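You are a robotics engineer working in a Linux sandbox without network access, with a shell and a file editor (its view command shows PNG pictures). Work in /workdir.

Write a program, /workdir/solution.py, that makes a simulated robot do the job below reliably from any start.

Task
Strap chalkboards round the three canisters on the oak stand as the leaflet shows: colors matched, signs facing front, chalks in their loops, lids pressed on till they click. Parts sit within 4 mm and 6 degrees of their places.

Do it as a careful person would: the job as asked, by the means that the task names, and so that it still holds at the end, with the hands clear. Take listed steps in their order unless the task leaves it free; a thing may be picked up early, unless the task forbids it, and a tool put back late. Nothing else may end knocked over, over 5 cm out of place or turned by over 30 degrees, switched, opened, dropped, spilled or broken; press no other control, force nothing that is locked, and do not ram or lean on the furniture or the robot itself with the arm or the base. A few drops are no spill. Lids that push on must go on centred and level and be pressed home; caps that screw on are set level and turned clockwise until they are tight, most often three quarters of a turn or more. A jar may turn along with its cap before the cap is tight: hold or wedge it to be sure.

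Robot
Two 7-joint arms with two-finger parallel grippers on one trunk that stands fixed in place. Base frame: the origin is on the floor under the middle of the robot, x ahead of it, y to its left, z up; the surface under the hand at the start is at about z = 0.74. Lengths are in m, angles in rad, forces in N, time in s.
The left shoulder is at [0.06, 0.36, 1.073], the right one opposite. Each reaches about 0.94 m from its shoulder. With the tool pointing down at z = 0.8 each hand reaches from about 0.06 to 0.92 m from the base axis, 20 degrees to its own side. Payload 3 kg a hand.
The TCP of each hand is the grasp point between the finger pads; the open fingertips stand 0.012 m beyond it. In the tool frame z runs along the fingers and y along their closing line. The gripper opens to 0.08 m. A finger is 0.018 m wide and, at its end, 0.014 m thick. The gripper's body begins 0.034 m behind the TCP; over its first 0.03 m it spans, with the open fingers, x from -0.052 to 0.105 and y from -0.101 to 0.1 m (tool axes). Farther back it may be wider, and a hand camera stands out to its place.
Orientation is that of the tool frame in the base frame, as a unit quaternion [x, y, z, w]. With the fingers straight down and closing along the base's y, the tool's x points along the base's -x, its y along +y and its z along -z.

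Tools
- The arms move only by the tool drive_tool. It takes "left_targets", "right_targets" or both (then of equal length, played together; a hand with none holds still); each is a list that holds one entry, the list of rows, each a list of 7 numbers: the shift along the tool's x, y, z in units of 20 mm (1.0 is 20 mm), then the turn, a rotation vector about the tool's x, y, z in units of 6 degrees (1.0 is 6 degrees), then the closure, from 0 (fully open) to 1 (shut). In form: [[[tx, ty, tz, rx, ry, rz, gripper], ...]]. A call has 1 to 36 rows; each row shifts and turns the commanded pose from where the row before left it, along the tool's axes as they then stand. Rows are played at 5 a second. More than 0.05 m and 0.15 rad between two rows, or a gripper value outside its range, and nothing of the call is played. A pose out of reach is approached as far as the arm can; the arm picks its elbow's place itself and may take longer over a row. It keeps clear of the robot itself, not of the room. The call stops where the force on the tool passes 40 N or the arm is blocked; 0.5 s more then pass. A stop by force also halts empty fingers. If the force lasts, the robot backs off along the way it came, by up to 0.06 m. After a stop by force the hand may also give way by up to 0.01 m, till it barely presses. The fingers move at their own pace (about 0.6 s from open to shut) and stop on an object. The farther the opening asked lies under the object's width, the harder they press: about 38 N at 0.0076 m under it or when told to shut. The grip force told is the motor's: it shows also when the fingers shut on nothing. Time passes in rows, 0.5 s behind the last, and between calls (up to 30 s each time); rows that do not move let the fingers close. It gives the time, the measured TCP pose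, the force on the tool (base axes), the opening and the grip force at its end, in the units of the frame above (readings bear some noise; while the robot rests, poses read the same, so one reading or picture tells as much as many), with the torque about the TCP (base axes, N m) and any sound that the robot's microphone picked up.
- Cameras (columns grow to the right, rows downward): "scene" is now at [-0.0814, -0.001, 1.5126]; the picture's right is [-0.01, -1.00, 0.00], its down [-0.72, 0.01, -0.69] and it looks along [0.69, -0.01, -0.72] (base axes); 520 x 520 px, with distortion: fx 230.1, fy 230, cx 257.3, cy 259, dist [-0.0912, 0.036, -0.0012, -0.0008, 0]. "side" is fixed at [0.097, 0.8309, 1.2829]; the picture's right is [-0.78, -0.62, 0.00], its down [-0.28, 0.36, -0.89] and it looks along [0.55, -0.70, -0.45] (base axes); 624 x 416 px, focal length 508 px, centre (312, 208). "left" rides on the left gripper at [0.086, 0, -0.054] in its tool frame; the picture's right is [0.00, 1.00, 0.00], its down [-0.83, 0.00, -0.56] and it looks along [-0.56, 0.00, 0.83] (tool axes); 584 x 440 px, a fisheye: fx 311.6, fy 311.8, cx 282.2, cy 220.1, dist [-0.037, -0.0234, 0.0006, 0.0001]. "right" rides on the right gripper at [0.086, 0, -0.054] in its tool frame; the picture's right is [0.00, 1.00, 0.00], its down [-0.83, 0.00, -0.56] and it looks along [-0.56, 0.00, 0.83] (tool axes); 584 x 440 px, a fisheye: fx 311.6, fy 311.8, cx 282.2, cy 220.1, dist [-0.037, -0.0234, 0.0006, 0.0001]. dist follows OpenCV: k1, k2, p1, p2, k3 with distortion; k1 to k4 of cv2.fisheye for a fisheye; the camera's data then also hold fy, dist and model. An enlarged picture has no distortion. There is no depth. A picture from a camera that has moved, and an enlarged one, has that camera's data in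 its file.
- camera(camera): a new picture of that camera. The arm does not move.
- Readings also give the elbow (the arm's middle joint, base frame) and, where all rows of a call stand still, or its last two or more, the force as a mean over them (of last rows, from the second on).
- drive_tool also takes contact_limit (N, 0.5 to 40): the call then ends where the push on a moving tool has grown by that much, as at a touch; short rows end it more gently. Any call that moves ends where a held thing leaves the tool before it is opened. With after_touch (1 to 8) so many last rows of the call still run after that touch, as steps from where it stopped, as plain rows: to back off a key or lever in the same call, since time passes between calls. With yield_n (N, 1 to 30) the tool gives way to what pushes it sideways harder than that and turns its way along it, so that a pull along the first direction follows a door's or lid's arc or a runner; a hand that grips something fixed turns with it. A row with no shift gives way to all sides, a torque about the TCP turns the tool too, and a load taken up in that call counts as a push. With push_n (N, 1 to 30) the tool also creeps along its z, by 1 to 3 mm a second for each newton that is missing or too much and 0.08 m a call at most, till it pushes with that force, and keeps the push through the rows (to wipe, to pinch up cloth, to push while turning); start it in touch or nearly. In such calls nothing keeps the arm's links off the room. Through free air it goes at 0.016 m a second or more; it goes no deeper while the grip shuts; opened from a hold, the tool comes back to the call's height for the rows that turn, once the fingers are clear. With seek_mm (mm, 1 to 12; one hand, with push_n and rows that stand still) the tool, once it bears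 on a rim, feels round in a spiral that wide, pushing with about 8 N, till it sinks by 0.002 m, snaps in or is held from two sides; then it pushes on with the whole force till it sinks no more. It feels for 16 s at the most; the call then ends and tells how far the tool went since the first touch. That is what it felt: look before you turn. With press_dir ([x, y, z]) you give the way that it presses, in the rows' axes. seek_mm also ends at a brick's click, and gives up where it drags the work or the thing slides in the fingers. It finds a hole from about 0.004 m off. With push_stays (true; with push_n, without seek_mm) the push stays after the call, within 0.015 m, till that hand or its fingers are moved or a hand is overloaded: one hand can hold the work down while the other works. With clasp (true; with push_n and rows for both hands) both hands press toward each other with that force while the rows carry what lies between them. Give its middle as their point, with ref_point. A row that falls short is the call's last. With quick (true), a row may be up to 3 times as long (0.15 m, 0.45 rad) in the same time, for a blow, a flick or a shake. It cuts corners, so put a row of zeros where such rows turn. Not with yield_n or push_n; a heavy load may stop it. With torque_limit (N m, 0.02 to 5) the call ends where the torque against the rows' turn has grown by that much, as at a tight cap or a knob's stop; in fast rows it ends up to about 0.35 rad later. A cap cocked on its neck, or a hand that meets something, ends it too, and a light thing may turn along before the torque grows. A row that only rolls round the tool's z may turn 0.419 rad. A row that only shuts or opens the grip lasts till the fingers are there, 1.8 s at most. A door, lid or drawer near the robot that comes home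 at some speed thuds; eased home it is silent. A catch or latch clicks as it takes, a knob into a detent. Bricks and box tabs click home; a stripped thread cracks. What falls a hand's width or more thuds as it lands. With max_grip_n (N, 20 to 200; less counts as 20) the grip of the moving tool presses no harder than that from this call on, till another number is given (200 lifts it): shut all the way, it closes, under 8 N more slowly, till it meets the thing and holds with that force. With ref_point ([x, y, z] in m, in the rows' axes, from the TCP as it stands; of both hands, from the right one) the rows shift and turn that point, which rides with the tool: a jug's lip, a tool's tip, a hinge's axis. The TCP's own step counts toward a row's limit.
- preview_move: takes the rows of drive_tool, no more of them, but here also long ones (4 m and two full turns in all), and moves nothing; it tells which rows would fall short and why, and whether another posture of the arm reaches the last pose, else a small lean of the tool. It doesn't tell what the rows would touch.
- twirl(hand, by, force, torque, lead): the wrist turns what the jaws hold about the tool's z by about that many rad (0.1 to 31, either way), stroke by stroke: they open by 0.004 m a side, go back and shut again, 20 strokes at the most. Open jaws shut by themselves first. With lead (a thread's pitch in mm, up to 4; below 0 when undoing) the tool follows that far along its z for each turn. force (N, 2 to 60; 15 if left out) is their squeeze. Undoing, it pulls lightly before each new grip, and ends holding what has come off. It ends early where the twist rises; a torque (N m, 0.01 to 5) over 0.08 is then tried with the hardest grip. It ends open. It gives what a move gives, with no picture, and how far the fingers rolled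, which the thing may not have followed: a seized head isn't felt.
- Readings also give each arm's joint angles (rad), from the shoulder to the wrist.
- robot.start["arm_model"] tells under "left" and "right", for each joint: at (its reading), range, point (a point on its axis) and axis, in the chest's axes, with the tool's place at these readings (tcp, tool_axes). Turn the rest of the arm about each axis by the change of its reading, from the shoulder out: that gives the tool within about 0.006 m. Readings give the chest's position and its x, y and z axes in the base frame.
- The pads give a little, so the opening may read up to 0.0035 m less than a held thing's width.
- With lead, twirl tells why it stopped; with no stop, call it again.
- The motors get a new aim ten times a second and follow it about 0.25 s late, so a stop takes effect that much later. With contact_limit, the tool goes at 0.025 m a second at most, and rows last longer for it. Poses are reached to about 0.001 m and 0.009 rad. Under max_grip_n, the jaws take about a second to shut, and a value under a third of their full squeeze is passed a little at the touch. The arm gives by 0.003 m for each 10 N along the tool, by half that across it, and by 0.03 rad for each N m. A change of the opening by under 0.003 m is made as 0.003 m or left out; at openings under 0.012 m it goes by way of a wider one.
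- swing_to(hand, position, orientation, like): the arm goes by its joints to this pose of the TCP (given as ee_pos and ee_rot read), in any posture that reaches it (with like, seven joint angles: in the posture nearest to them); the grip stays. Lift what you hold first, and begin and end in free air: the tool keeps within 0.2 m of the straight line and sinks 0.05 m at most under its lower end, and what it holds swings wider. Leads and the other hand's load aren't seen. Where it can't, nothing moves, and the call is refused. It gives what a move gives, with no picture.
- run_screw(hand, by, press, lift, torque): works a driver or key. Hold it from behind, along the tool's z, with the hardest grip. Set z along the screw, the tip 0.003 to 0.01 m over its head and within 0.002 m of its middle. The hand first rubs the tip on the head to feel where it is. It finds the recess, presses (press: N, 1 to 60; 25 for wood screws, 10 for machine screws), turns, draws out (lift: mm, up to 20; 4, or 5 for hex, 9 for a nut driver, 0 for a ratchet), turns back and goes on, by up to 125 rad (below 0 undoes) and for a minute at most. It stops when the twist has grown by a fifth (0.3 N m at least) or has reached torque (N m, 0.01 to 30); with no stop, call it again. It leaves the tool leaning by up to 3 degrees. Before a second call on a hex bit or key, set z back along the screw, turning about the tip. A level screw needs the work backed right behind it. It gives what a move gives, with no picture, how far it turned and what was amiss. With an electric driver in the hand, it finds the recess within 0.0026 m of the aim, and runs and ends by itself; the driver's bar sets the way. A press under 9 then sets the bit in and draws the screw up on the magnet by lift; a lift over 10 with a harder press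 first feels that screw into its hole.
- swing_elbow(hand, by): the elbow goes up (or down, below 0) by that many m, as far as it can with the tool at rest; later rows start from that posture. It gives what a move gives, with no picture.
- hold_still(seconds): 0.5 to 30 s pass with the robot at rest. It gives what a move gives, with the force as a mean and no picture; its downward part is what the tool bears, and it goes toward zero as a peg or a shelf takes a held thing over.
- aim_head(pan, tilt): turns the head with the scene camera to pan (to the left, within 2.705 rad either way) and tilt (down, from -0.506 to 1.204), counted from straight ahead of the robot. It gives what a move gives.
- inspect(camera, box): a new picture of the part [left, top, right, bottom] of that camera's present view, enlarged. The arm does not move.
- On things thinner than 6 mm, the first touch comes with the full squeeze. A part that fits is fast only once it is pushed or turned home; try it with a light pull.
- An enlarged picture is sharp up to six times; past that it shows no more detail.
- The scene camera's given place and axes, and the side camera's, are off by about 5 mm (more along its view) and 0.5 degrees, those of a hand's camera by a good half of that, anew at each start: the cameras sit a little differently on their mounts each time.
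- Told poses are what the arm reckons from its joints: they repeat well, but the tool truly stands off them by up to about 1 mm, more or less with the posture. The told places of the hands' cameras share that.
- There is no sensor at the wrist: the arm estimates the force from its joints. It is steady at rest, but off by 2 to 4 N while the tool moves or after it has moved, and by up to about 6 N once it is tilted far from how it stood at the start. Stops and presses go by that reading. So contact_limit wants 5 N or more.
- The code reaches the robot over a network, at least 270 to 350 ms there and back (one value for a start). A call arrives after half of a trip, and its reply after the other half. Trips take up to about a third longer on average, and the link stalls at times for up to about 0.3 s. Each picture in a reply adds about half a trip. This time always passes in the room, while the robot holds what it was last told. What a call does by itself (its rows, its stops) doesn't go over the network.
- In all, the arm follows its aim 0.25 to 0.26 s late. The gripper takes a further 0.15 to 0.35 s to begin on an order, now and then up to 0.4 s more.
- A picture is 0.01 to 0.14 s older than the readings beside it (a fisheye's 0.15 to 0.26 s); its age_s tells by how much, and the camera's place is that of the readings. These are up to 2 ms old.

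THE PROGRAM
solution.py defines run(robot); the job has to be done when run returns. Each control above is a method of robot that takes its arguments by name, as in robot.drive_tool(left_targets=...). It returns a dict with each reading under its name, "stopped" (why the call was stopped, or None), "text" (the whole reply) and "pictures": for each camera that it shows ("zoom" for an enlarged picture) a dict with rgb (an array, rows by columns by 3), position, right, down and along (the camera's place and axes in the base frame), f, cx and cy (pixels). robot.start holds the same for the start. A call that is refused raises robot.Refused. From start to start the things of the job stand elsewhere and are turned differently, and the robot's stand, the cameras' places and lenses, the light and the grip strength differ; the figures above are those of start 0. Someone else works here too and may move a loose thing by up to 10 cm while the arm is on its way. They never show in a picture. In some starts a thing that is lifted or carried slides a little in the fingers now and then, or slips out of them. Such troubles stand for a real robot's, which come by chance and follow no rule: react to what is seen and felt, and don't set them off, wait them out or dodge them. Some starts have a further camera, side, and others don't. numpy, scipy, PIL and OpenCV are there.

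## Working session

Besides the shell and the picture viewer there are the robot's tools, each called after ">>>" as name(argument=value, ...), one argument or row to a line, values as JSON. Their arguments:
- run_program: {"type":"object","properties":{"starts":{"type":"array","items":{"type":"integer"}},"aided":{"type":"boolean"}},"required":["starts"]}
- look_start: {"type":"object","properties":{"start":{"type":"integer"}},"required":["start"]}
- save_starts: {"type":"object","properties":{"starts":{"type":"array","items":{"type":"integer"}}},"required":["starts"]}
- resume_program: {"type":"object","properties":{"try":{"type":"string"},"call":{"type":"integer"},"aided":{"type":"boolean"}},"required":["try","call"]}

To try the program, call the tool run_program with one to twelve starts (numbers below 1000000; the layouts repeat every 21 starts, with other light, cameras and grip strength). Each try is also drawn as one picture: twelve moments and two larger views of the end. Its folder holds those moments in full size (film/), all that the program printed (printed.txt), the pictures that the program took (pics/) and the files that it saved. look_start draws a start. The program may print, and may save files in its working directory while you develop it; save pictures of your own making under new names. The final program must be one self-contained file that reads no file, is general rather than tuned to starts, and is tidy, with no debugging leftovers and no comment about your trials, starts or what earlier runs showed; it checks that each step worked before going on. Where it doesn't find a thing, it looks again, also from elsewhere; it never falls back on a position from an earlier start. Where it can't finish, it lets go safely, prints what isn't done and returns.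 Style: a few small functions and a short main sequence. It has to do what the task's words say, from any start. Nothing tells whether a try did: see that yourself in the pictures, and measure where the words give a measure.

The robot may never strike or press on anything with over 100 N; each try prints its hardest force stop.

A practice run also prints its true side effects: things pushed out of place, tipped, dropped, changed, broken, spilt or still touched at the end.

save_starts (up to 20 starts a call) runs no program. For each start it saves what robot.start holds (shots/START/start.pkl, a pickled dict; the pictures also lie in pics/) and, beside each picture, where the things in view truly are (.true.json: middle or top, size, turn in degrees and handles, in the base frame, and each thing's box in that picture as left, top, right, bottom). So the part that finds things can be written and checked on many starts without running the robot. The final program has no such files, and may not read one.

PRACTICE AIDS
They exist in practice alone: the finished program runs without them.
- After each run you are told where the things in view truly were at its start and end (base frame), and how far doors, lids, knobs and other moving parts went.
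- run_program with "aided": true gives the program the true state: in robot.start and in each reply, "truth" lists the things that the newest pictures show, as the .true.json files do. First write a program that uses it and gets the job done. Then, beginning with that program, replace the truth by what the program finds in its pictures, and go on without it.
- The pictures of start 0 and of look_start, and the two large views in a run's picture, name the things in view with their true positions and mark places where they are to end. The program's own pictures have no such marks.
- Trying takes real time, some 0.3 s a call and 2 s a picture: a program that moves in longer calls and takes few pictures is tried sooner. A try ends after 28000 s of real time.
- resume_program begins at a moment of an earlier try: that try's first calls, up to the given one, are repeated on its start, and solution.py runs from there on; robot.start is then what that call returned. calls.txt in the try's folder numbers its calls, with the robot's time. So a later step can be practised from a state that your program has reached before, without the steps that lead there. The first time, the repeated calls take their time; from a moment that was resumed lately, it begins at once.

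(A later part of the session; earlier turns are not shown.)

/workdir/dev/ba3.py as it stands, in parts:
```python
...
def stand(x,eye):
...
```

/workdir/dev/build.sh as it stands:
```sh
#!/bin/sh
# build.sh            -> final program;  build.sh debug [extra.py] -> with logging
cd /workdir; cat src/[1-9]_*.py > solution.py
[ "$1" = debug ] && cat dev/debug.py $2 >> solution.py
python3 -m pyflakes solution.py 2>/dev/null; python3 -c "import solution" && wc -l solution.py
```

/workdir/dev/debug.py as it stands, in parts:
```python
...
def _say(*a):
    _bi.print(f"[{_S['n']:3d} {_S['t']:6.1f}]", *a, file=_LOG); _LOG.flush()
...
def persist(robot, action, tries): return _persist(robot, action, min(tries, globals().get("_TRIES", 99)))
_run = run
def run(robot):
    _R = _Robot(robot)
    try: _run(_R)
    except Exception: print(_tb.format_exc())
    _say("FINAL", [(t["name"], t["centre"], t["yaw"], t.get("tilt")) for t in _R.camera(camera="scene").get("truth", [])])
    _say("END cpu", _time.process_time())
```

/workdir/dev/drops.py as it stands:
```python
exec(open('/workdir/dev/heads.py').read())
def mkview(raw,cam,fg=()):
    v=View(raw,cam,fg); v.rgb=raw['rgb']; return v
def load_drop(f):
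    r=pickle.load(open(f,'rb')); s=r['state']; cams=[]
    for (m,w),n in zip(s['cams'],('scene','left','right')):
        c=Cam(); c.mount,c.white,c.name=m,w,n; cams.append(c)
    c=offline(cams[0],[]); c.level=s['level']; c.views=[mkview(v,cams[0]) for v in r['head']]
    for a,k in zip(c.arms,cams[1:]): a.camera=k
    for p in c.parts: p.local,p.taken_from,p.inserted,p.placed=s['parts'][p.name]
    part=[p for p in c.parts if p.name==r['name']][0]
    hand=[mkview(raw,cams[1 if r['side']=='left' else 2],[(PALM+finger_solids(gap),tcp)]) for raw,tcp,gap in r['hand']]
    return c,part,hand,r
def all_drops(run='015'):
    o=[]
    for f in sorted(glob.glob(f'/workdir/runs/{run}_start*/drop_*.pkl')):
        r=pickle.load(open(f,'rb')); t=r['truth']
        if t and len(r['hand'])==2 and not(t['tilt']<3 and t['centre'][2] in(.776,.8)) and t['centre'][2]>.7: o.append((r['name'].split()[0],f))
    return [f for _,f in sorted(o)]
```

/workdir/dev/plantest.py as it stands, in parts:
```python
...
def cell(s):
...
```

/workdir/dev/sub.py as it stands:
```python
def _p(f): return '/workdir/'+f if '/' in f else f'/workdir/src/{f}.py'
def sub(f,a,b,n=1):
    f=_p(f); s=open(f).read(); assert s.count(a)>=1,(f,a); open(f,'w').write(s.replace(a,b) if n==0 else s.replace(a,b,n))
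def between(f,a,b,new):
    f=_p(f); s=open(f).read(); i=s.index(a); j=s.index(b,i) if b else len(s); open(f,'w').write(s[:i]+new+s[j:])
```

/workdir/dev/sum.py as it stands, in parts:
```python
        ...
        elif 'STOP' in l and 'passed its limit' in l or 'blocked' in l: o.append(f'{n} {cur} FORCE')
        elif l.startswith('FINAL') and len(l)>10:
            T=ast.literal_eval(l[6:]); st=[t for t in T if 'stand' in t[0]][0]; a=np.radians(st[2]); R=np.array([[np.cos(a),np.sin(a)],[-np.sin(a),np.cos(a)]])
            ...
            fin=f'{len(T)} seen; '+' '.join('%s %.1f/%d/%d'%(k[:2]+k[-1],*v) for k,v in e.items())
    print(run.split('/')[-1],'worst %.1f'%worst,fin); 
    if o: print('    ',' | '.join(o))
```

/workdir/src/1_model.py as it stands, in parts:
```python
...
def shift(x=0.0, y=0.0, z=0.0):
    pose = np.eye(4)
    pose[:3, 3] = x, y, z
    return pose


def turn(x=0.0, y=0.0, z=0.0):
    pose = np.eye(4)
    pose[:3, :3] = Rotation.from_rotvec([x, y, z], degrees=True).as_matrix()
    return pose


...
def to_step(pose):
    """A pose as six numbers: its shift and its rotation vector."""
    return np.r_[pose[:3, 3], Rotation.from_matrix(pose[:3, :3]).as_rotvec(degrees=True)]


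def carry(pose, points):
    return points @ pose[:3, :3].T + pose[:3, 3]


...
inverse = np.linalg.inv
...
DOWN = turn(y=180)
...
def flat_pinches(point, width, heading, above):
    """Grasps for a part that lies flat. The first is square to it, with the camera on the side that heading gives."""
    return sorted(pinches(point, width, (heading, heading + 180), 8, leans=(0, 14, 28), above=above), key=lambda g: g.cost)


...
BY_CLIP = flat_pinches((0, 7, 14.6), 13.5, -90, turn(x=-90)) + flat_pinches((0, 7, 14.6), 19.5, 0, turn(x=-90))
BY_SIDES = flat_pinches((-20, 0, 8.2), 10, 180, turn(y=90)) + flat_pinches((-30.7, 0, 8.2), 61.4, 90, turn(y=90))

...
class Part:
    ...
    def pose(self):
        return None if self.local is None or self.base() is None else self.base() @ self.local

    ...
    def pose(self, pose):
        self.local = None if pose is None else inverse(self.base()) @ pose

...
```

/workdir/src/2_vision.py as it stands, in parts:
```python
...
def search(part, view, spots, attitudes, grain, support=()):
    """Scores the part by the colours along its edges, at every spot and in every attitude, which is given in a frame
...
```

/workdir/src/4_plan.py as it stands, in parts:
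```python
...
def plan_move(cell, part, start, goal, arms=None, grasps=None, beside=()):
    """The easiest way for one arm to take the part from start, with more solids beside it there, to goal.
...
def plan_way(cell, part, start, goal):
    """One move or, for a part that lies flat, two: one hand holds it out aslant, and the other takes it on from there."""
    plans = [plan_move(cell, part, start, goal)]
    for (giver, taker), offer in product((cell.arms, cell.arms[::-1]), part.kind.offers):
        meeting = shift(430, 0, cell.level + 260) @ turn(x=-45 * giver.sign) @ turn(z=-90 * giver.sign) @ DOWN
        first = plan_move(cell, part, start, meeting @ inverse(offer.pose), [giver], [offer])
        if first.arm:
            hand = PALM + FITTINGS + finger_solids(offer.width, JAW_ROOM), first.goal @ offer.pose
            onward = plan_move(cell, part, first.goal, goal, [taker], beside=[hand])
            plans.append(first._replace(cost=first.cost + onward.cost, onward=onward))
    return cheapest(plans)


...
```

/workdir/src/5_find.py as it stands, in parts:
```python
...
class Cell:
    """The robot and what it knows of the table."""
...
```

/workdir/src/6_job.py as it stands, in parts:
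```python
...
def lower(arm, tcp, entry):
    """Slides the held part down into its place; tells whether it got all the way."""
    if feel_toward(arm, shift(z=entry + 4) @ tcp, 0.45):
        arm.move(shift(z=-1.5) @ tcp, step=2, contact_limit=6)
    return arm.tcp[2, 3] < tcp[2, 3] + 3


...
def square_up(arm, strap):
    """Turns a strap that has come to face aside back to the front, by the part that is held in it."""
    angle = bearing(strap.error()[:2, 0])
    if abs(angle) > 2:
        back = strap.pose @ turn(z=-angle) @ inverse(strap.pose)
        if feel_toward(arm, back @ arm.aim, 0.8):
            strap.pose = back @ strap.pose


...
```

```bash
cd /workdir; python3 - <<'E'
import sys; sys.path.insert(0,'dev')
from sub import *
sub('4_plan','meeting = shift(430, 0, cell.level + 260) @ turn(x=-45 * giver.sign) @ turn(z=-90 * giver.sign) @ DOWN',
 'meeting = middle @ turn(x=-45 * giver.sign) @ turn(z=-90 * giver.sign) @ DOWN')
sub('4_plan','    plans = [plan_move(cell, part, start, goal)]\n','    plans, middle = [plan_move(cell, part, start, goal)], shift(cell.stand.pose[0, 3] - 160, 0, cell.level + 230)\n')
sub('6_job','return arm.tcp[2, 3] < tcp[2, 3] + 3','return arm.tcp[2, 3] < tcp[2, 3] + (3 if 0 < entry < 10 else 5)')
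sub('1_model','BY_SIDES = flat_pinches((-20, 0, 8.2), 10, 180, turn(y=90)) + flat_pinches((-30.7, 0, 8.2), 61.4, 90, turn(y=90))',
 'BY_SIDES = [grasp for along, width, heading in ((20, 10, 180), (9, 10, 180), (30.7, 61.4, 90))\n            for grasp in flat_pinches((-along, 0, 8.2), width, heading, turn(y=90))]')
sub('6_job','if abs(angle) > 2:','if abs(angle) > 1.6:')
E
cat dev/flatplan.py | head -40; dev/build.sh debug; python3 dev/sum.py runs/019_start* 2>&1 | head -40
```

```text
# flatplan.py i... : plans for the flat chalks and boards of run 015 (poses cached in dev/flat/)
exec(open('/workdir/dev/drops.py').read())
import os; os.makedirs('/workdir/dev/flat',exist_ok=True)
fs=all_drops()
def gname(g): return '%g/%d'%(g.width,round(np.degrees(np.arcsin((inverse(g.above)@g.pose)[2,0]))))
def show(pl): return 'none' if pl.arm is None else f'{pl.arm.side[0]} {gname(pl.grasp)}'+(' > '+show(pl.onward) if pl.onward else ' to %s'%pl.goal[:3,3].round())
for i in sys.argv[1:]:
    if i=='51':
        c,p,_,r=load_drop('/workdir/runs/019_start51/hunt_419.pkl')
    else:
        c,p,hand,r=load_drop(fs[int(i)]); ctr=np.array(r['truth']['centre'])*1e3; f=f'/workdir/dev/flat/{i}.npy'
        for q in c.parts:
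            if q is not p and q.kind is p.kind and not q.placed and q.taken_from is not None: q.pose=None
        if not os.path.exists(f):
            p.pose=None; np.save(f,best_way_round(c,p,hand,find_fallen(c,p,hand,ctr+[25,-20,0],[]).pose).pose)
        p.pose=settled(c,p,np.load(f))
    if not c.views: c.bare=lambda pts: pts[:,0].min()>380
    goal=shift(z=p.kind.drop)@p.host.pose@p.seat; t=time.time()
    pl,host=plan_part(c,p,goal)
    n=sum(easiest_hold(c,a,p,p.pose,g)[0]<np.inf for a in c.arms for g in p.kind.grasps)
    print(i,p.name,carry(p.pose,p.middle).round(),'tilt %.0f az %.0f'%(slant(p.pose),bearing(p.pose[:2,2])),'stand',to_step(c.stand.pose)[[0,1,5]].round(),n,'holds | cost %.1f'%pl.cost,show(pl),'%.0fs'%(time.time()-t),flush=True)
1472 solution.py
019_start40 worst 1.5 16 seen; car 2.0/0/0 stp 2.3/1/0 chd 1.3/1/3 chk 2.5/0/0 lid 2.0/0/0
     180 strap-b !!SLIP | 209 strap-b !!SLIP
019_start41 worst 1.2 16 seen; car 1.0/0/0 stp 2.3/0/0 chd 1.7/0/3 chk 2.1/0/0 lid 1.0/0/0
     56 canist-g !!canister (green) is not where it was seen | 139 canist-b CATCH6
019_start42 worst 3.3 16 seen; car 1.6/0/0 stp 2.2/1/0 chd 2.8/1/3 chk 3.0/0/0 lid 1.6/0/0
     56 canist-g !!canister (green) is not where it was seen
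019_start43 worst 1.0 16 seen; car 1.3/0/0 stp 2.3/1/0 chd 1.2/1/3 chk 2.5/0/0 lid 1.3/0/0
019_start44 worst 2.2 16 seen; car 1.6/0/0 stp 2.6/0/0 chd 3.1/0/3 chk 1.9/0/0 lid 1.6/0/0
     56 canist-g !!canister (green) is not where it was seen | 85 canist-g !!SLIP
019_start45 worst 1.3 16 seen; car 2.1/0/0 stp 2.8/2/0 chd 3.5/2/3 chk 3.8/0/0 lid 2.1/0/0
     113 canist-b CATCH6 | 184 strap-b !!SLIP | 334 lid-p !!fingers did not get the lid (pink) | 388 lid-b !!SLIP
019_start46 worst 1.4 16 seen; car 1.1/0/0 stp 2.1/2/0 chd 1.7/2/3 chk 1.7/0/0 lid 1.1/0/0
019_start47 worst 1.8 16 seen; car 2.2/0/0 stp 3.3/1/0 chd 3.4/1/3 chk 2.2/0/0 lid 2.2/0/0
     223 chalkb-g SLID[-0,5,-0] | 344 lid-b !!SLIP | 373 lid-b !!SLIP
019_start48 worst 1.4 16 seen; car 2.0/0/0 stp 3.1/1/0 chd 2.9/1/3 chk 3.8/0/0 lid 2.0/0/0
     106 canist-b !!canister (blue) is not where it was seen
019_start49 worst 1.8 16 seen; car 1.3/0/0 stp 1.3/2/0 chd 2.5/2/3 chk 2.5/0/0 lid 1.3/0/0
     117 canist-b CATCH7 | 122 canist-b CATCH6
019_start50 worst 1.9 16 seen; car 1.9/0/0 stp 2.2/1/0 chd 1.6/1/3 chk 2.2/0/0 lid 1.9/0/0
     78 canist-p !!canister (pink) is not where it was seen
019_start51 worst 1.5 16 seen; car 1.4/0/0 stp 2.0/1/0 chd 3.2/1/3 chk 128.9/0/90 lid 1.4/0/0
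     227 chalkb-p SLID[-0,8,0] | 275 lid-g SLID[1,7,0] | 302 lid-p !!SLIP | 400 chalk-g !!SLIP | 419 chalk-g !!Setback: no hand can take the chalk (green) to its place | 481 chalk-g !!Setback: no hand can take the chalk (green) to its place | 498 chalk-g !!Setback: no hand can take the chalk (green) to its place | 498 chalk-g !!Not done: chalk (green)
```

```bash
cd /workdir; python3 - <<'E'
import sys; sys.path.insert(0,'dev')
from sub import *
sub('dev/debug.py','_run = run\n','''_cinit = Cell.__init__
def _cell_init(s, robot): _cinit(s, robot); _S["cell"] = s
Cell.__init__ = _cell_init
def _nominal(p): return p.pose if p.host is None else _nominal(p.host) @ p.seat
_run = run
''')
sub('dev/debug.py','    _say("END cpu"','''    for p in _S["cell"].parts:
        if p.placed and p.host:
            e = inverse(_nominal(p)) @ p.pose; _say("CHAIN", p.name, carry(e, p.middle) - p.middle, to_step(e)[3:])
    _say("END cpu"''')
sub('dev/sum.py',"        elif l.startswith('FINAL')","""        elif l.startswith('CHAIN'):
            v=np.array(re.search(r'\\[(.*?)\\]',l)[1].split(),float); k=l.split()[1]; k=k[:2]+k[-1]; chain[k]=max(chain.get(k,0),np.linalg.norm(v))
        elif l.startswith('FINAL')""")
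sub('dev/sum.py',"fin=''\n","fin=''; chain={}\n")
sub('dev/sum.py',"'worst %.1f'%worst,fin)","'worst %.1f'%worst,fin,'| own',' '.join('%.1f'%v for v in chain.values()))")
E
dev/build.sh debug; OMP_NUM_THREADS=1 timeout 500 python3 dev/flatplan.py 51 2>&1 | tail -3
```

```text
1479 solution.py
51 chalk (green) [ 610. -154.  745.] tilt 91 az -94 stand [ 690. -144.  -85.] 0 holds | cost inf none 296s
```

>>> run_program(
  starts=[110,111,112,113,114,115,116,117,118,119,120,121],
  aided=true,
)

```text
start 110: the program ran to its end; ended at 856 s after 459 calls; force stops 0; side effects: none; picture: runs/022_start110/film.png
truly, at the start (base frame, m): oak stand middle [0.803, -0.06, 0.758], turned -89.0 degrees; green enamel canister middle [0.695, 0.189, 0.785], turned -93.0 degrees; leather strap middle [0.862, -0.342, 0.749], turned -21.0 degrees; green bordered chalkboard middle [0.646, -0.138, 0.8], turned -94.0 degrees; yellow chalk middle [0.556, -0.275, 0.776], turned -85.0 degrees; pink enamel canister middle [0.806, 0.19, 0.785], turned -90.0 degrees; leather strap middle [0.713, -0.375, 0.749], turned -109.0 degrees; pink bordered chalkboard middle [0.659, 0.072, 0.8], turned -94.0 degrees; yellow chalk middle [0.559, -0.315, 0.776], turned -85.0 degrees; blue enamel canister middle [0.585, 0.188, 0.785], turned -90.0 degrees; leather strap middle [0.613, -0.506, 0.749], turned -109.0 degrees; blue bordered chalkboard middle [0.652, -0.033, 0.8], turned -94.0 degrees; yellow chalk middle [0.562, -0.355, 0.776], turned -85.0 degrees; green knobbed lid middle [0.869, 0.349, 0.758], turned 0.0 degrees; pink knobbed lid middle [0.573, 0.31, 0.758], turned 94.0 degrees; blue knobbed lid middle [0.705, 0.316, 0.758], turned 4.0 degrees
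truly, at the end (base frame, m): oak stand middle [0.803, -0.06, 0.758], turned -89.0 degrees; green enamel canister middle [0.799, 0.055, 0.795], turned -134.0 degrees; leather strap middle [0.798, -0.185, 0.811], turned -90.0 degrees; green bordered chalkboard middle [0.747, 0.054, 0.82], turned -90.0 degrees; yellow chalk middle [0.802, -0.23, 0.836], turned -77.0 degrees; pink enamel canister middle [0.8, -0.06, 0.795], turned 123.0 degrees; leather strap middle [0.796, 0.047, 0.811], turned -90.0 degrees; pink bordered chalkboard middle [0.748, -0.06, 0.82], turned -89.0 degrees; yellow chalk middle [0.801, -0.112, 0.836], turned -103.0 degrees; blue enamel canister middle [0.802, -0.176, 0.795], turned -126.0 degrees; leather strap middle [0.797, -0.068, 0.811], turned -89.0 degrees; blue bordered chalkboard middle [0.749, -0.177, 0.82], turned -90.0 degrees; yellow chalk middle [0.8, 0.003, 0.836], turned -103.0 degrees; green knobbed lid middle [0.799, 0.055, 0.851], turned 11.0 degrees; pink knobbed lid middle [0.8, -0.06, 0.851], turned -66.0 degrees; blue knobbed lid middle [0.802, -0.176, 0.851], turned -47.0 degrees
[85 178] Setback: the left arm was stopped: stopped in row 5 (left hand): the held thing left the tool; the commanded pose is now the measured one
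[458 855] The set is complete.

start 111: the program ran to its end; ended at 723 s after 413 calls; force stops 0; side effects: none; picture: runs/022_start111/film.png
truly, at the start (base frame, m): oak stand middle [0.722, -0.084, 0.758], turned -103.0 degrees; green enamel canister middle [0.657, 0.197, 0.785], turned -95.0 degrees; leather strap middle [0.905, -0.341, 0.749], turned -106.0 degrees; green bordered chalkboard middle [0.5, -0.142, 0.8], turned -90.0 degrees; yellow chalk middle [0.513, -0.239, 0.776], turned -83.0 degrees; pink enamel canister middle [0.771, 0.19, 0.785], turned -88.0 degrees; leather strap middle [0.736, -0.423, 0.749], turned -111.0 degrees; pink bordered chalkboard middle [0.499, 0.068, 0.8], turned -90.0 degrees; yellow chalk middle [0.517, -0.279, 0.776], turned -83.0 degrees; blue enamel canister middle [0.535, 0.186, 0.785], turned -90.0 degrees; leather strap middle [0.584, -0.508, 0.749], turned -58.0 degrees; blue bordered chalkboard middle [0.499, -0.037, 0.8], turned -90.0 degrees; yellow chalk middle [0.522, -0.319, 0.776], turned -83.0 degrees; green knobbed lid middle [0.835, 0.321, 0.758], turned -31.0 degrees; pink knobbed lid middle [0.537, 0.345, 0.758], turned 0.0 degrees; blue knobbed lid middle [0.665, 0.316, 0.758], turned -24.0 degrees
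truly, at the end (base frame, m): oak stand middle [0.722, -0.084, 0.758], turned -103.0 degrees; green enamel canister middle [0.746, 0.03, 0.795], turned -110.0 degrees; leather strap middle [0.687, -0.205, 0.811], turned -103.0 degrees; green bordered chalkboard middle [0.696, 0.041, 0.82], turned -103.0 degrees; yellow chalk middle [0.681, -0.249, 0.836], turned -75.0 degrees; pink enamel canister middle [0.72, -0.084, 0.795], turned -145.0 degrees; leather strap middle [0.741, 0.022, 0.811], turned -103.0 degrees; pink bordered chalkboard middle [0.668, -0.074, 0.82], turned -102.0 degrees; yellow chalk middle [0.709, -0.137, 0.836], turned -72.0 degrees; blue enamel canister middle [0.692, -0.197, 0.795], turned -124.0 degrees; leather strap middle [0.714, -0.092, 0.811], turned -102.0 degrees; blue bordered chalkboard middle [0.642, -0.185, 0.82], turned -103.0 degrees; yellow chalk middle [0.735, -0.022, 0.836], turned -54.0 degrees; green knobbed lid middle [0.746, 0.03, 0.851], turned -33.0 degrees; pink knobbed lid middle [0.72, -0.084, 0.851], turned -148.0 degrees; blue knobbed lid middle [0.692, -0.197, 0.851], turned 179.0 degrees
[412 722] The set is complete.

start 112: the program ran to its end; ended at 862 s after 470 calls; force stops 0; side effects: none; picture: runs/022_start112/film.png
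truly, at the start (base frame, m): oak stand middle [0.823, 0.036, 0.758], turned -87.0 degrees; green enamel canister middle [0.694, 0.29, 0.785], turned -87.0 degrees; leather strap middle [0.842, -0.3, 0.749], turned -76.0 degrees; green bordered chalkboard middle [0.602, -0.037, 0.8], turned -97.0 degrees; yellow chalk middle [0.578, -0.173, 0.776], turned -109.0 degrees; pink enamel canister middle [0.841, 0.29, 0.785], turned -98.0 degrees; leather strap middle [0.687, -0.243, 0.749], turned -94.0 degrees; pink bordered chalkboard middle [0.627, 0.171, 0.8], turned -97.0 degrees; yellow chalk middle [0.565, -0.211, 0.776], turned -109.0 degrees; blue enamel canister middle [0.576, 0.304, 0.785], turned -93.0 degrees; leather strap middle [0.637, -0.441, 0.749], turned -78.0 degrees; blue bordered chalkboard middle [0.614, 0.067, 0.8], turned -97.0 degrees; yellow chalk middle [0.552, -0.249, 0.776], turned -109.0 degrees; green knobbed lid middle [0.902, 0.413, 0.758], turned 1.0 degrees; pink knobbed lid middle [0.598, 0.442, 0.758], turned 5.0 degrees; blue knobbed lid middle [0.741, 0.416, 0.758], turned -15.0 degrees
truly, at the end (base frame, m): oak stand middle [0.824, 0.036, 0.758], turned -87.0 degrees; green enamel canister middle [0.813, 0.15, 0.795], turned -120.0 degrees; leather strap middle [0.81, 0.142, 0.811], turned -87.0 degrees; green bordered chalkboard middle [0.761, 0.147, 0.82], turned -87.0 degrees; yellow chalk middle [0.816, 0.097, 0.836], turned -30.0 degrees; pink enamel canister middle [0.82, 0.035, 0.795], turned -113.0 degrees; leather strap middle [0.817, 0.027, 0.811], turned -86.0 degrees; pink bordered chalkboard middle [0.768, 0.032, 0.82], turned -86.0 degrees; yellow chalk middle [0.83, -0.134, 0.836], turned -148.0 degrees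; blue enamel canister middle [0.827, -0.081, 0.795], turned -120.0 degrees; leather strap middle [0.824, -0.089, 0.811], turned -87.0 degrees; blue bordered chalkboard middle [0.775, -0.083, 0.82], turned -87.0 degrees; yellow chalk middle [0.824, -0.017, 0.836], turned -128.0 degrees; green knobbed lid middle [0.813, 0.15, 0.851], turned 42.0 degrees; pink knobbed lid middle [0.82, 0.035, 0.851], turned -146.0 degrees; blue knobbed lid middle [0.827, -0.081, 0.851], turned -144.0 degrees
[182 337] Setback: the strap (pink) is not where it was seen
[469 861] The set is complete.

start 113: the program ran to its end; ended at 740 s after 405 calls; force stops 0; side effects: none; picture: runs/022_start113/film.png
truly, at the start (base frame, m): oak stand middle [0.718, -0.19, 0.758], turned -76.0 degrees; green enamel canister middle [0.655, 0.087, 0.785], turned -86.0 degrees; leather strap middle [0.773, -0.468, 0.749], turned -103.0 degrees; green bordered chalkboard middle [0.54, -0.253, 0.8], turned -89.0 degrees; yellow chalk middle [0.527, -0.363, 0.776], turned -86.0 degrees; pink enamel canister middle [0.796, 0.102, 0.785], turned -88.0 degrees; leather strap middle [0.635, -0.463, 0.749], turned -97.0 degrees; pink bordered chalkboard middle [0.535, -0.043, 0.8], turned -89.0 degrees; yellow chalk middle [0.531, -0.403, 0.776], turned -86.0 degrees; blue enamel canister middle [0.533, 0.098, 0.785], turned -88.0 degrees; leather strap middle [0.687, -0.629, 0.749], turned -51.0 degrees; blue bordered chalkboard middle [0.538, -0.148, 0.8], turned -89.0 degrees; yellow chalk middle [0.534, -0.443, 0.776], turned -86.0 degrees; green knobbed lid middle [0.869, 0.225, 0.758], turned 23.0 degrees; pink knobbed lid middle [0.526, 0.22, 0.758], turned -20.0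 degrees; blue knobbed lid middle [0.684, 0.229, 0.758], turned -26.0 degrees
truly, at the end (base frame, m): oak stand middle [0.718, -0.19, 0.758], turned -76.0 degrees; green enamel canister middle [0.686, -0.077, 0.795], turned -93.0 degrees; leather strap middle [0.743, -0.311, 0.811], turned -75.0 degrees; green bordered chalkboard middle [0.635, -0.091, 0.82], turned -75.0 degrees; yellow chalk middle [0.699, -0.128, 0.836], turned -70.0 degrees; pink enamel canister middle [0.715, -0.191, 0.795], turned -96.0 degrees; leather strap middle [0.684, -0.086, 0.811], turned -75.0 degrees; pink bordered chalkboard middle [0.664, -0.204, 0.82], turned -75.0 degrees; yellow chalk middle [0.729, -0.241, 0.836], turned -70.0 degrees; blue enamel canister middle [0.744, -0.302, 0.795], turned -114.0 degrees; leather strap middle [0.713, -0.2, 0.811], turned -75.0 degrees; blue bordered chalkboard middle [0.694, -0.316, 0.82], turned -75.0 degrees; yellow chalk middle [0.759, -0.353, 0.836], turned -77.0 degrees; green knobbed lid middle [0.686, -0.077, 0.851], turned 54.0 degrees; pink knobbed lid middle [0.715, -0.191, 0.851], turned -100.0 degrees; blue knobbed lid middle [0.744, -0.302, 0.851], turned -178.0 degrees
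[404 739] The set is complete.

start 114: the program ran to its end; ended at 929 s after 484 calls; force stops 0; side effects: none; picture: runs/022_start114/film.png
truly, at the start (base frame, m): oak stand middle [0.69, -0.143, 0.758], turned -85.0 degrees; green enamel canister middle [0.644, 0.147, 0.785], turned -90.0 degrees; leather strap middle [0.849, -0.323, 0.749], turned -178.0 degrees; green bordered chalkboard middle [0.563, -0.194, 0.8], turned -89.0 degrees; yellow chalk middle [0.517, -0.288, 0.776], turned -94.0 degrees; pink enamel canister middle [0.795, 0.116, 0.785], turned -98.0 degrees; leather strap middle [0.698, -0.441, 0.749], turned -89.0 degrees; pink bordered chalkboard middle [0.559, 0.016, 0.8], turned -89.0 degrees; yellow chalk middle [0.514, -0.327, 0.776], turned -94.0 degrees; blue enamel canister middle [0.525, 0.147, 0.785], turned -94.0 degrees; leather strap middle [0.566, -0.539, 0.749], turned -74.0 degrees; blue bordered chalkboard middle [0.561, -0.089, 0.8], turned -89.0 degrees; yellow chalk middle [0.511, -0.367, 0.776], turned -94.0 degrees; green knobbed lid middle [0.828, 0.283, 0.758], turned -35.0 degrees; pink knobbed lid middle [0.542, 0.27, 0.758], turned -22.0 degrees; blue knobbed lid middle [0.673, 0.302, 0.758], turned -6.0 degrees
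truly, at the end (base frame, m): oak stand middle [0.691, -0.143, 0.758], turned -85.0 degrees; green enamel canister middle [0.677, -0.027, 0.795], turned -111.0 degrees; leather strap middle [0.693, -0.267, 0.811], turned -85.0 degrees; green bordered chalkboard middle [0.626, -0.033, 0.82], turned -84.0 degrees; yellow chalk middle [0.701, -0.311, 0.836], turned -87.0 degrees; pink enamel canister middle [0.687, -0.143, 0.795], turned -176.0 degrees; leather strap middle [0.675, -0.035, 0.811], turned -84.0 degrees; pink bordered chalkboard middle [0.636, -0.148, 0.82], turned -86.0 degrees; yellow chalk middle [0.693, -0.196, 0.836], turned -75.0 degrees; blue enamel canister middle [0.696, -0.259, 0.795], turned -133.0 degrees; leather strap middle [0.685, -0.152, 0.811], turned -86.0 degrees; blue bordered chalkboard middle [0.644, -0.263, 0.82], turned -85.0 degrees; yellow chalk middle [0.684, -0.079, 0.836], turned -71.0 degrees; green knobbed lid middle [0.677, -0.027, 0.851], turned -107.0 degrees; pink knobbed lid middle [0.687, -0.143, 0.851], turned -176.0 degrees; blue knobbed lid middle [0.696, -0.259, 0.851], turned -68.0 degrees
[149 290] Setback: the right arm was stopped: stopped in row 5 (right hand): the held thing left the tool; the commanded pose is now the measured one
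[178 368] Setback: the right arm was stopped: stopped in row 4 (right hand): the held thing left the tool; the commanded pose is now the measured one
[483 929] The set is complete.

start 115: the program ran to its end; ended at 1050 s after 508 calls; force stops 0; side effects: none; picture: runs/022_start115/film.png
truly, at the start (base frame, m): oak stand middle [0.813, -0.048, 0.758], turned -88.0 degrees; green enamel canister middle [0.691, 0.239, 0.785], turned -93.0 degrees; leather strap middle [0.907, -0.316, 0.749], turned -82.0 degrees; green bordered chalkboard middle [0.622, -0.086, 0.8], turned -90.0 degrees; yellow chalk middle [0.557, -0.195, 0.776], turned -71.0 degrees; pink enamel canister middle [0.86, 0.25, 0.785], turned -103.0 degrees; leather strap middle [0.74, -0.318, 0.749], turned -102.0 degrees; pink bordered chalkboard middle [0.621, 0.124, 0.8], turned -90.0 degrees; yellow chalk middle [0.57, -0.233, 0.776], turned -71.0 degrees; blue enamel canister middle [0.565, 0.251, 0.785], turned -91.0 degrees; leather strap middle [0.673, -0.459, 0.749], turned -104.0 degrees; blue bordered chalkboard middle [0.621, 0.019, 0.8], turned -90.0 degrees; yellow chalk middle [0.584, -0.271, 0.776], turned -71.0 degrees; green knobbed lid middle [0.826, 0.408, 0.758], turned 24.0 degrees; pink knobbed lid middle [0.583, 0.391, 0.758], turned -9.0 degrees; blue knobbed lid middle [0.708, 0.395, 0.758], turned -9.0 degrees
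truly, at the end (base frame, m): oak stand middle [0.813, -0.048, 0.758], turned -88.0 degrees; green enamel canister middle [0.806, 0.068, 0.795], turned -138.0 degrees; leather strap middle [0.811, -0.172, 0.811], turned -89.0 degrees; green bordered chalkboard middle [0.754, 0.067, 0.82], turned -88.0 degrees; yellow chalk middle [0.808, 0.016, 0.836], turned -3.0 degrees; pink enamel canister middle [0.81, -0.048, 0.795], turned -102.0 degrees; leather strap middle [0.803, 0.06, 0.811], turned -88.0 degrees; pink bordered chalkboard middle [0.758, -0.05, 0.82], turned -88.0 degrees; yellow chalk middle [0.815, -0.216, 0.836], turned -80.0 degrees; blue enamel canister middle [0.814, -0.164, 0.795], turned -145.0 degrees; leather strap middle [0.807, -0.056, 0.811], turned -88.0 degrees; blue bordered chalkboard middle [0.762, -0.164, 0.82], turned -89.0 degrees; yellow chalk middle [0.733, -0.104, 0.745], turned -157.0 degrees; green knobbed lid middle [0.806, 0.068, 0.851], turned -44.0 degrees; pink knobbed lid middle [0.81, -0.048, 0.851], turned -177.0 degrees; blue knobbed lid middle [0.814, -0.164, 0.851], turned -124.0 degrees
[205 393] Setback: the left arm was stopped: stopped in row 5 (left hand): the held thing left the tool; the commanded pose is now the measured one
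[430 818] Setback: the right arm was stopped: stopped in row 14 (right hand): the held thing left the tool; the commanded pose is now the measured one
[449 856] Setback: no hand can take the chalk (pink) to its place
[490 956] Setback: no hand can take the chalk (pink) to its place
[507 1019] Setback: no hand can take the chalk (pink) to its place
[507 1019] Not done: chalk (pink)

start 116: the program ran to its end; ended at 807 s after 444 calls; force stops 0; side effects: none; picture: runs/022_start116/film.png
truly, at the start (base frame, m): oak stand middle [0.767, -0.117, 0.758], turned -91.0 degrees; green enamel canister middle [0.642, 0.146, 0.785], turned -94.0 degrees; leather strap middle [0.843, -0.447, 0.749], turned 68.0 degrees; green bordered chalkboard middle [0.595, -0.195, 0.8], turned -93.0 degrees; yellow chalk middle [0.499, -0.299, 0.776], turned -81.0 degrees; pink enamel canister middle [0.795, 0.142, 0.785], turned -89.0 degrees; leather strap middle [0.629, -0.388, 0.749], turned -103.0 degrees; pink bordered chalkboard middle [0.605, 0.015, 0.8], turned -93.0 degrees; yellow chalk middle [0.505, -0.338, 0.776], turned -81.0 degrees; blue enamel canister middle [0.519, 0.147, 0.785], turned -97.0 degrees; leather strap middle [0.567, -0.562, 0.749], turned -53.0 degrees; blue bordered chalkboard middle [0.6, -0.09, 0.8], turned -93.0 degrees; yellow chalk middle [0.511, -0.378, 0.776], turned -81.0 degrees; green knobbed lid middle [0.819, 0.274, 0.758], turned -28.0 degrees; pink knobbed lid middle [0.539, 0.311, 0.758], turned 22.0 degrees; blue knobbed lid middle [0.666, 0.265, 0.758], turned 19.0 degrees
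truly, at the end (base frame, m): oak stand middle [0.768, -0.117, 0.758], turned -91.0 degrees; green enamel canister middle [0.766, -0.002, 0.795], turned -136.0 degrees; leather strap middle [0.759, -0.241, 0.811], turned -91.0 degrees; green bordered chalkboard middle [0.714, 0.001, 0.82], turned -91.0 degrees; yellow chalk middle [0.762, -0.285, 0.836], turned -85.0 degrees; pink enamel canister middle [0.763, -0.117, 0.795], turned -102.0 degrees; leather strap middle [0.763, -0.009, 0.811], turned -91.0 degrees; pink bordered chalkboard middle [0.711, -0.116, 0.82], turned -91.0 degrees; yellow chalk middle [0.763, -0.169, 0.836], turned -67.0 degrees; blue enamel canister middle [0.763, -0.233, 0.795], turned -129.0 degrees; leather strap middle [0.759, -0.125, 0.811], turned -91.0 degrees; blue bordered chalkboard middle [0.711, -0.231, 0.82], turned -91.0 degrees; yellow chalk middle [0.766, -0.054, 0.836], turned -63.0 degrees; green knobbed lid middle [0.766, -0.002, 0.851], turned -46.0 degrees; pink knobbed lid middle [0.763, -0.117, 0.851], turned -97.0 degrees; blue knobbed lid middle [0.763, -0.233, 0.851], turned -31.0 degrees
[443 806] The set is complete.

start 117: the program ran to its end; ended at 723 s after 397 calls; force stops 0; side effects: none; picture: runs/022_start117/film.png
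truly, at the start (base frame, m): oak stand middle [0.724, -0.03, 0.758], turned -90.0 degrees; green enamel canister middle [0.647, 0.244, 0.785], turned -86.0 degrees; leather strap middle [0.809, -0.321, 0.749], turned -122.0 degrees; green bordered chalkboard middle [0.524, -0.09, 0.8], turned -100.0 degrees; yellow chalk middle [0.521, -0.198, 0.776], turned -106.0 degrees; pink enamel canister middle [0.776, 0.231, 0.785], turned 118.0 degrees; leather strap middle [0.659, -0.346, 0.749], turned -90.0 degrees; pink bordered chalkboard middle [0.558, 0.117, 0.8], turned -100.0 degrees; yellow chalk middle [0.511, -0.237, 0.776], turned -106.0 degrees; blue enamel canister middle [0.526, 0.237, 0.785], turned -83.0 degrees; leather strap middle [0.54, -0.387, 0.749], turned -92.0 degrees; blue bordered chalkboard middle [0.541, 0.013, 0.8], turned -100.0 degrees; yellow chalk middle [0.5, -0.275, 0.776], turned -106.0 degrees; green knobbed lid middle [0.788, 0.366, 0.758], turned 17.0 degrees; pink knobbed lid middle [0.533, 0.386, 0.758], turned 8.0 degrees; blue knobbed lid middle [0.668, 0.377, 0.758], turned -12.0 degrees
truly, at the end (base frame, m): oak stand middle [0.724, -0.03, 0.758], turned -90.0 degrees; green enamel canister middle [0.721, 0.087, 0.795], turned -105.0 degrees; leather strap middle [0.716, -0.039, 0.811], turned -90.0 degrees; green bordered chalkboard middle [0.669, 0.087, 0.82], turned -90.0 degrees; yellow chalk middle [0.721, 0.035, 0.836], turned -27.0 degrees; pink enamel canister middle [0.72, -0.03, 0.795], turned 103.0 degrees; leather strap middle [0.718, 0.079, 0.811], turned -90.0 degrees; pink bordered chalkboard middle [0.668, -0.031, 0.82], turned -90.0 degrees; yellow chalk middle [0.723, -0.199, 0.836], turned -97.0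 degrees; blue enamel canister middle [0.721, -0.146, 0.795], turned -124.0 degrees; leather strap middle [0.718, -0.154, 0.811], turned -89.0 degrees; blue bordered chalkboard middle [0.67, -0.148, 0.82], turned -89.0 degrees; yellow chalk middle [0.72, -0.084, 0.836], turned -80.0 degrees; green knobbed lid middle [0.721, 0.087, 0.851], turned -6.0 degrees; pink knobbed lid middle [0.72, -0.03, 0.851], turned -85.0 degrees; blue knobbed lid middle [0.721, -0.146, 0.851], turned -173.0 degrees
[396 722] The set is complete.

start 118: the program ran to its end; ended at 916 s after 481 calls; force stops 0; side effects: none; picture: runs/022_start118/film.png
truly, at the start (base frame, m): oak stand middle [0.828, -0.139, 0.758], turned -85.0 degrees; green enamel canister middle [0.761, 0.148, 0.785], turned -79.0 degrees; leather strap middle [0.902, -0.429, 0.749], turned -58.0 degrees; green bordered chalkboard middle [0.659, -0.196, 0.8], turned -100.0 degrees; yellow chalk middle [0.593, -0.322, 0.776], turned -87.0 degrees; pink enamel canister middle [0.944, 0.153, 0.785], turned -90.0 degrees; leather strap middle [0.721, -0.41, 0.749], turned -97.0 degrees; pink bordered chalkboard middle [0.694, 0.011, 0.8], turned -100.0 degrees; yellow chalk middle [0.596, -0.362, 0.776], turned -87.0 degrees; blue enamel canister middle [0.617, 0.133, 0.785], turned -87.0 degrees; leather strap middle [0.716, -0.595, 0.749], turned -62.0 degrees; blue bordered chalkboard middle [0.677, -0.093, 0.8], turned -100.0 degrees; yellow chalk middle [0.598, -0.402, 0.776], turned -87.0 degrees; green knobbed lid middle [0.888, 0.303, 0.758], turned -24.0 degrees; pink knobbed lid middle [0.621, 0.256, 0.758], turned 170.0 degrees; blue knobbed lid middle [0.763, 0.268,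 0.758], turned 8.0 degrees
truly, at the end (base frame, m): oak stand middle [0.829, -0.139, 0.758], turned -85.0 degrees; green enamel canister middle [0.815, -0.024, 0.795], turned -84.0 degrees; leather strap middle [0.833, -0.262, 0.811], turned -85.0 degrees; green bordered chalkboard middle [0.762, -0.03, 0.82], turned -84.0 degrees; yellow chalk middle [0.819, -0.077, 0.836], turned -115.0 degrees; pink enamel canister middle [0.825, -0.138, 0.795], turned -149.0 degrees; leather strap middle [0.811, -0.033, 0.811], turned -84.0 degrees; pink bordered chalkboard middle [0.774, -0.143, 0.82], turned -85.0 degrees; yellow chalk middle [0.83, -0.191, 0.836], turned -111.0 degrees; blue enamel canister middle [0.836, -0.254, 0.795], turned -100.0 degrees; leather strap middle [0.823, -0.147, 0.811], turned -85.0 degrees; blue bordered chalkboard middle [0.784, -0.26, 0.82], turned -85.0 degrees; yellow chalk middle [0.841, -0.306, 0.836], turned -112.0 degrees; green knobbed lid middle [0.815, -0.024, 0.851], turned -51.0 degrees; pink knobbed lid middle [0.825, -0.138, 0.851], turned 95.0 degrees; blue knobbed lid middle [0.836, -0.254, 0.851], turned -13.0 degrees
[346 667] Setback: the lid (blue) is not where it was seen
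[479 915] The set is complete.

start 119: the program ran to its end; ended at 859 s after 437 calls; force stops 0; side effects: none; picture: runs/022_start119/film.png
truly, at the start (base frame, m): oak stand middle [0.776, -0.023, 0.758], turned -87.0 degrees; green enamel canister middle [0.705, 0.238, 0.785], turned -90.0 degrees; leather strap middle [0.876, -0.305, 0.749], turned -120.0 degrees; green bordered chalkboard middle [0.594, -0.09, 0.8], turned -90.0 degrees; yellow chalk middle [0.551, -0.225, 0.776], turned -82.0 degrees; pink enamel canister middle [0.833, 0.262, 0.785], turned -88.0 degrees; leather strap middle [0.725, -0.303, 0.749], turned -82.0 degrees; pink bordered chalkboard middle [0.594, 0.12, 0.8], turned -90.0 degrees; yellow chalk middle [0.556, -0.265, 0.776], turned -82.0 degrees; blue enamel canister middle [0.569, 0.244, 0.785], turned 112.0 degrees; leather strap middle [0.67, -0.455, 0.749], turned -106.0 degrees; blue bordered chalkboard middle [0.594, 0.015, 0.8], turned -90.0 degrees; yellow chalk middle [0.562, -0.305, 0.776], turned -82.0 degrees; green knobbed lid middle [0.845, 0.378, 0.758], turned -16.0 degrees; pink knobbed lid middle [0.569, 0.389, 0.758], turned -3.0 degrees; blue knobbed lid middle [0.707, 0.383, 0.758], turned 18.0 degrees
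truly, at the end (base frame, m): oak stand middle [0.776, -0.023, 0.758], turned -87.0 degrees; green enamel canister middle [0.768, 0.094, 0.795], turned -103.0 degrees; leather strap middle [0.776, -0.147, 0.811], turned -86.0 degrees; green bordered chalkboard middle [0.716, 0.091, 0.82], turned -87.0 degrees; yellow chalk middle [0.771, 0.042, 0.836], turned 0.0 degrees; pink enamel canister middle [0.773, -0.023, 0.795], turned -99.0 degrees; leather strap middle [0.77, -0.032, 0.811], turned -87.0 degrees; pink bordered chalkboard middle [0.721, -0.027, 0.82], turned -87.0 degrees; yellow chalk middle [0.783, -0.192, 0.836], turned -71.0 degrees; blue enamel canister middle [0.778, -0.138, 0.795], turned 43.0 degrees; leather strap middle [0.765, 0.086, 0.811], turned -87.0 degrees; blue bordered chalkboard middle [0.727, -0.142, 0.82], turned -86.0 degrees; yellow chalk middle [0.776, -0.076, 0.836], turned -84.0 degrees; green knobbed lid middle [0.768, 0.094, 0.851], turned -80.0 degrees; pink knobbed lid middle [0.773, -0.023, 0.851], turned -151.0 degrees; blue knobbed lid middle [0.778, -0.138, 0.851], turned -141.0 degrees
[149 296] Setback: the strap (pink) is not where it was seen
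[435 858] The set is complete.

start 120: the program ran to its end; ended at 810 s after 454 calls; force stops 0; side effects: none; picture: runs/022_start120/film.png
truly, at the start (base frame, m): oak stand middle [0.752, -0.094, 0.758], turned -89.0 degrees; green enamel canister middle [0.695, 0.2, 0.785], turned -97.0 degrees; leather strap middle [0.818, -0.405, 0.749], turned -90.0 degrees; green bordered chalkboard middle [0.642, -0.134, 0.8], turned -90.0 degrees; yellow chalk middle [0.544, -0.164, 0.776], turned -84.0 degrees; pink enamel canister middle [0.82, 0.206, 0.785], turned -88.0 degrees; leather strap middle [0.671, -0.362, 0.749], turned -93.0 degrees; pink bordered chalkboard middle [0.642, 0.076, 0.8], turned -90.0 degrees; yellow chalk middle [0.548, -0.204, 0.776], turned -84.0 degrees; blue enamel canister middle [0.579, 0.202, 0.785], turned -96.0 degrees; leather strap middle [0.674, -0.533, 0.749], turned -103.0 degrees; blue bordered chalkboard middle [0.642, -0.029, 0.8], turned -90.0 degrees; yellow chalk middle [0.553, -0.244, 0.776], turned -84.0 degrees; green knobbed lid middle [0.839, 0.356, 0.758], turned 17.0 degrees; pink knobbed lid middle [0.588, 0.324, 0.758], turned 25.0 degrees; blue knobbed lid middle [0.71, 0.354, 0.758], turned 6.0 degrees
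truly, at the end (base frame, m): oak stand middle [0.752, -0.094, 0.758], turned -89.0 degrees; green enamel canister middle [0.747, 0.023, 0.795], turned -110.0 degrees; leather strap middle [0.749, -0.219, 0.811], turned -90.0 degrees; green bordered chalkboard middle [0.695, 0.022, 0.82], turned -89.0 degrees; yellow chalk middle [0.753, -0.264, 0.836], turned -99.0 degrees; pink enamel canister middle [0.747, -0.094, 0.795], turned -129.0 degrees; leather strap middle [0.744, 0.015, 0.811], turned -89.0 degrees; pink bordered chalkboard middle [0.694, -0.095, 0.82], turned -90.0 degrees; yellow chalk middle [0.747, -0.147, 0.836], turned -81.0 degrees; blue enamel canister middle [0.752, -0.211, 0.795], turned -133.0 degrees; leather strap middle [0.743, -0.103, 0.811], turned -90.0 degrees; blue bordered chalkboard middle [0.7, -0.21, 0.82], turned -90.0 degrees; yellow chalk middle [0.749, -0.029, 0.836], turned -62.0 degrees; green knobbed lid middle [0.747, 0.023, 0.851], turned -53.0 degrees; pink knobbed lid middle [0.747, -0.094, 0.851], turned -137.0 degrees; blue knobbed lid middle [0.752, -0.211, 0.851], turned -108.0 degrees
[269 485] Setback: the lid (green) is not where it was seen
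[452 809] The set is complete.

start 121: the program ran to its end; ended at 796 s after 419 calls; force stops 0; side effects: none; picture: runs/022_start121/film.png
truly, at the start (base frame, m): oak stand middle [0.811, -0.085, 0.758], turned -93.0 degrees; green enamel canister middle [0.705, 0.201, 0.785], turned -87.0 degrees; leather strap middle [0.823, -0.363, 0.749], turned -86.0 degrees; green bordered chalkboard middle [0.611, -0.136, 0.8], turned -95.0 degrees; yellow chalk middle [0.574, -0.273, 0.776], turned -83.0 degrees; pink enamel canister middle [0.914, 0.178, 0.785], turned -100.0 degrees; leather strap middle [0.688, -0.365, 0.749], turned -93.0 degrees; pink bordered chalkboard middle [0.628, 0.074, 0.8], turned -95.0 degrees; yellow chalk middle [0.579, -0.313, 0.776], turned -83.0 degrees; blue enamel canister middle [0.597, 0.213, 0.785], turned -91.0 degrees; leather strap middle [0.714, -0.53, 0.749], turned -73.0 degrees; blue bordered chalkboard middle [0.62, -0.031, 0.8], turned -95.0 degrees; yellow chalk middle [0.583, -0.353, 0.776], turned -83.0 degrees; green knobbed lid middle [0.81, 0.327, 0.758], turned 0.0 degrees; pink knobbed lid middle [0.587, 0.339, 0.758], turned 22.0 degrees; blue knobbed lid middle [0.702, 0.344, 0.758], turned -3.0 degrees
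truly, at the end (base frame, m): oak stand middle [0.812, -0.085, 0.758], turned -94.0 degrees; green enamel canister middle [0.816, 0.031, 0.795], turned -104.0 degrees; leather strap middle [0.812, 0.023, 0.811], turned -93.0 degrees; green bordered chalkboard middle [0.764, 0.033, 0.82], turned -93.0 degrees; yellow chalk middle [0.798, -0.253, 0.836], turned -78.0 degrees; pink enamel canister middle [0.808, -0.085, 0.795], turned -112.0 degrees; leather strap middle [0.804, -0.093, 0.811], turned -94.0 degrees; pink bordered chalkboard middle [0.756, -0.081, 0.82], turned -94.0 degrees; yellow chalk middle [0.814, -0.022, 0.836], turned -106.0 degrees; blue enamel canister middle [0.801, -0.2, 0.795], turned -146.0 degrees; leather strap middle [0.797, -0.208, 0.811], turned -93.0 degrees; blue bordered chalkboard middle [0.749, -0.198, 0.82], turned -93.0 degrees; yellow chalk middle [0.805, -0.138, 0.836], turned -89.0 degrees; green knobbed lid middle [0.816, 0.031, 0.851], turned -83.0 degrees; pink knobbed lid middle [0.808, -0.085, 0.851], turned -143.0 degrees; blue knobbed lid middle [0.801, -0.2, 0.851], turned -91.0 degrees
[418 795] The set is complete.
```

```bash
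cd /workdir; python3 dev/sum.py runs/022_start*; ls runs/022_start115 runs/022_start115/film
```

```text
022_start110 worst 1.8 16 seen; car 2.2/0/0 stp 3.3/1/0 chd 2.5/1/3 chk 2.1/0/0 lid 2.2/0/0 | own 1.7 1.4 2.1 1.5 1.5
     85 canist-p !!SLIP
022_start111 worst 1.3 16 seen; car 2.1/0/0 stp 3.1/1/0 chd 2.8/1/3 chk 3.8/0/0 lid 2.1/0/0 | own 1.1 2.7 3.1 1.4 3.6
     135 strap-g CATCH15
022_start112 worst 1.5 16 seen; car 1.9/0/0 stp 1.9/1/0 chd 2.0/1/3 chk 2.2/0/0 lid 1.9/0/0 | own 2.0 1.8 1.7 1.2 2.0
     114 canist-b CATCH7 | 182 strap-p !!strap (pink) is not where it was seen
022_start113 worst 2.0 16 seen; car 2.4/0/0 stp 3.5/1/0 chd 2.6/1/3 chk 4.4/0/0 lid 2.4/0/0 | own 2.4 2.3 1.8 1.7 2.8
022_start114 worst 1.3 16 seen; car 1.1/0/0 stp 2.4/1/0 chd 1.4/1/3 chk 2.8/0/0 lid 1.1/0/0 | own 1.8 3.1 2.3 1.6 3.9
     149 strap-p !!SLIP | 178 strap-p !!SLIP
022_start115 worst 1.8 16 seen; car 1.1/0/0 stp 2.3/1/0 chd 2.3/1/3 chk 119.8/0/90 lid 1.1/0/0 | own 3.4 2.9 2.3 2.9 2.3
     205 chalkb-g !!SLIP | 430 chalk-p !!SLIP | 449 chalk-p !!Setback: no hand can take the chalk (pink) to its place | 490 chalk-p !!Setback: no hand can take the chalk (pink) to its place | 507 chalk-p !!Setback: no hand can take the chalk (pink) to its place | 507 chalk-p !!Not done: chalk (pink)
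022_start116 worst 1.5 16 seen; car 1.1/0/0 stp 1.6/0/0 chd 1.7/0/3 chk 1.1/0/0 lid 1.1/0/0 | own 1.6 2.4 3.3 1.3 2.4
022_start117 worst 1.8 16 seen; car 1.4/0/0 stp 2.8/1/0 chd 3.0/1/3 chk 3.0/0/0 lid 1.4/0/0 | own 3.2 2.1 2.7 3.3 2.3
022_start118 worst 1.6 16 seen; car 1.3/0/0 stp 2.3/1/0 chd 1.8/1/3 chk 1.8/0/0 lid 1.3/0/0 | own 3.4 2.3 2.2 3.2 2.7
     337 lid-p !!REFUSED swing_to it found no way there; nothing moved | 346 lid-b !!lid (blue) is not where it was seen
022_start119 worst 2.4 16 seen; car 2.5/0/0 stp 3.7/1/0 chd 2.5/1/3 chk 3.0/0/0 lid 2.5/0/0 | own 2.1 2.5 2.6 1.8 3.8
     149 strap-p !!strap (pink) is not where it was seen | 308 lid-g !!REFUSED swing_to it found no way there; nothing moved
022_start120 worst 1.4 16 seen; car 2.2/0/0 stp 3.2/1/0 chd 2.5/1/3 chk 2.7/0/0 lid 2.2/0/0 | own 2.0 3.5 4.0 2.1 4.7
     138 strap-g !!REFUSED swing_to it found no way there; nothing moved | 269 lid-g !!lid (green) is not where it was seen
022_start121 worst 1.5 16 seen; car 1.2/0/0 stp 2.2/1/0 chd 1.7/1/3 chk 1.8/0/0 lid 1.2/0/0 | own 2.8 3.5 2.9 3.0 4.1
runs/022_start115:
calls.txt
film
film.png
fits.pkl
hunt_224.pkl
hunt_449.pkl
hunt_490.pkl
hunt_507.pkl
log.txt
pics
printed.txt
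solution.py
v

runs/022_start115/film:
00_0s.png
01_57s.png
02_82s.png
03_141s.png
04_180s.png
05_257s.png
06_323s.png
07_468s.png
08_580s.png
09_801s.png
10_940s.png
11_1050s.png
```

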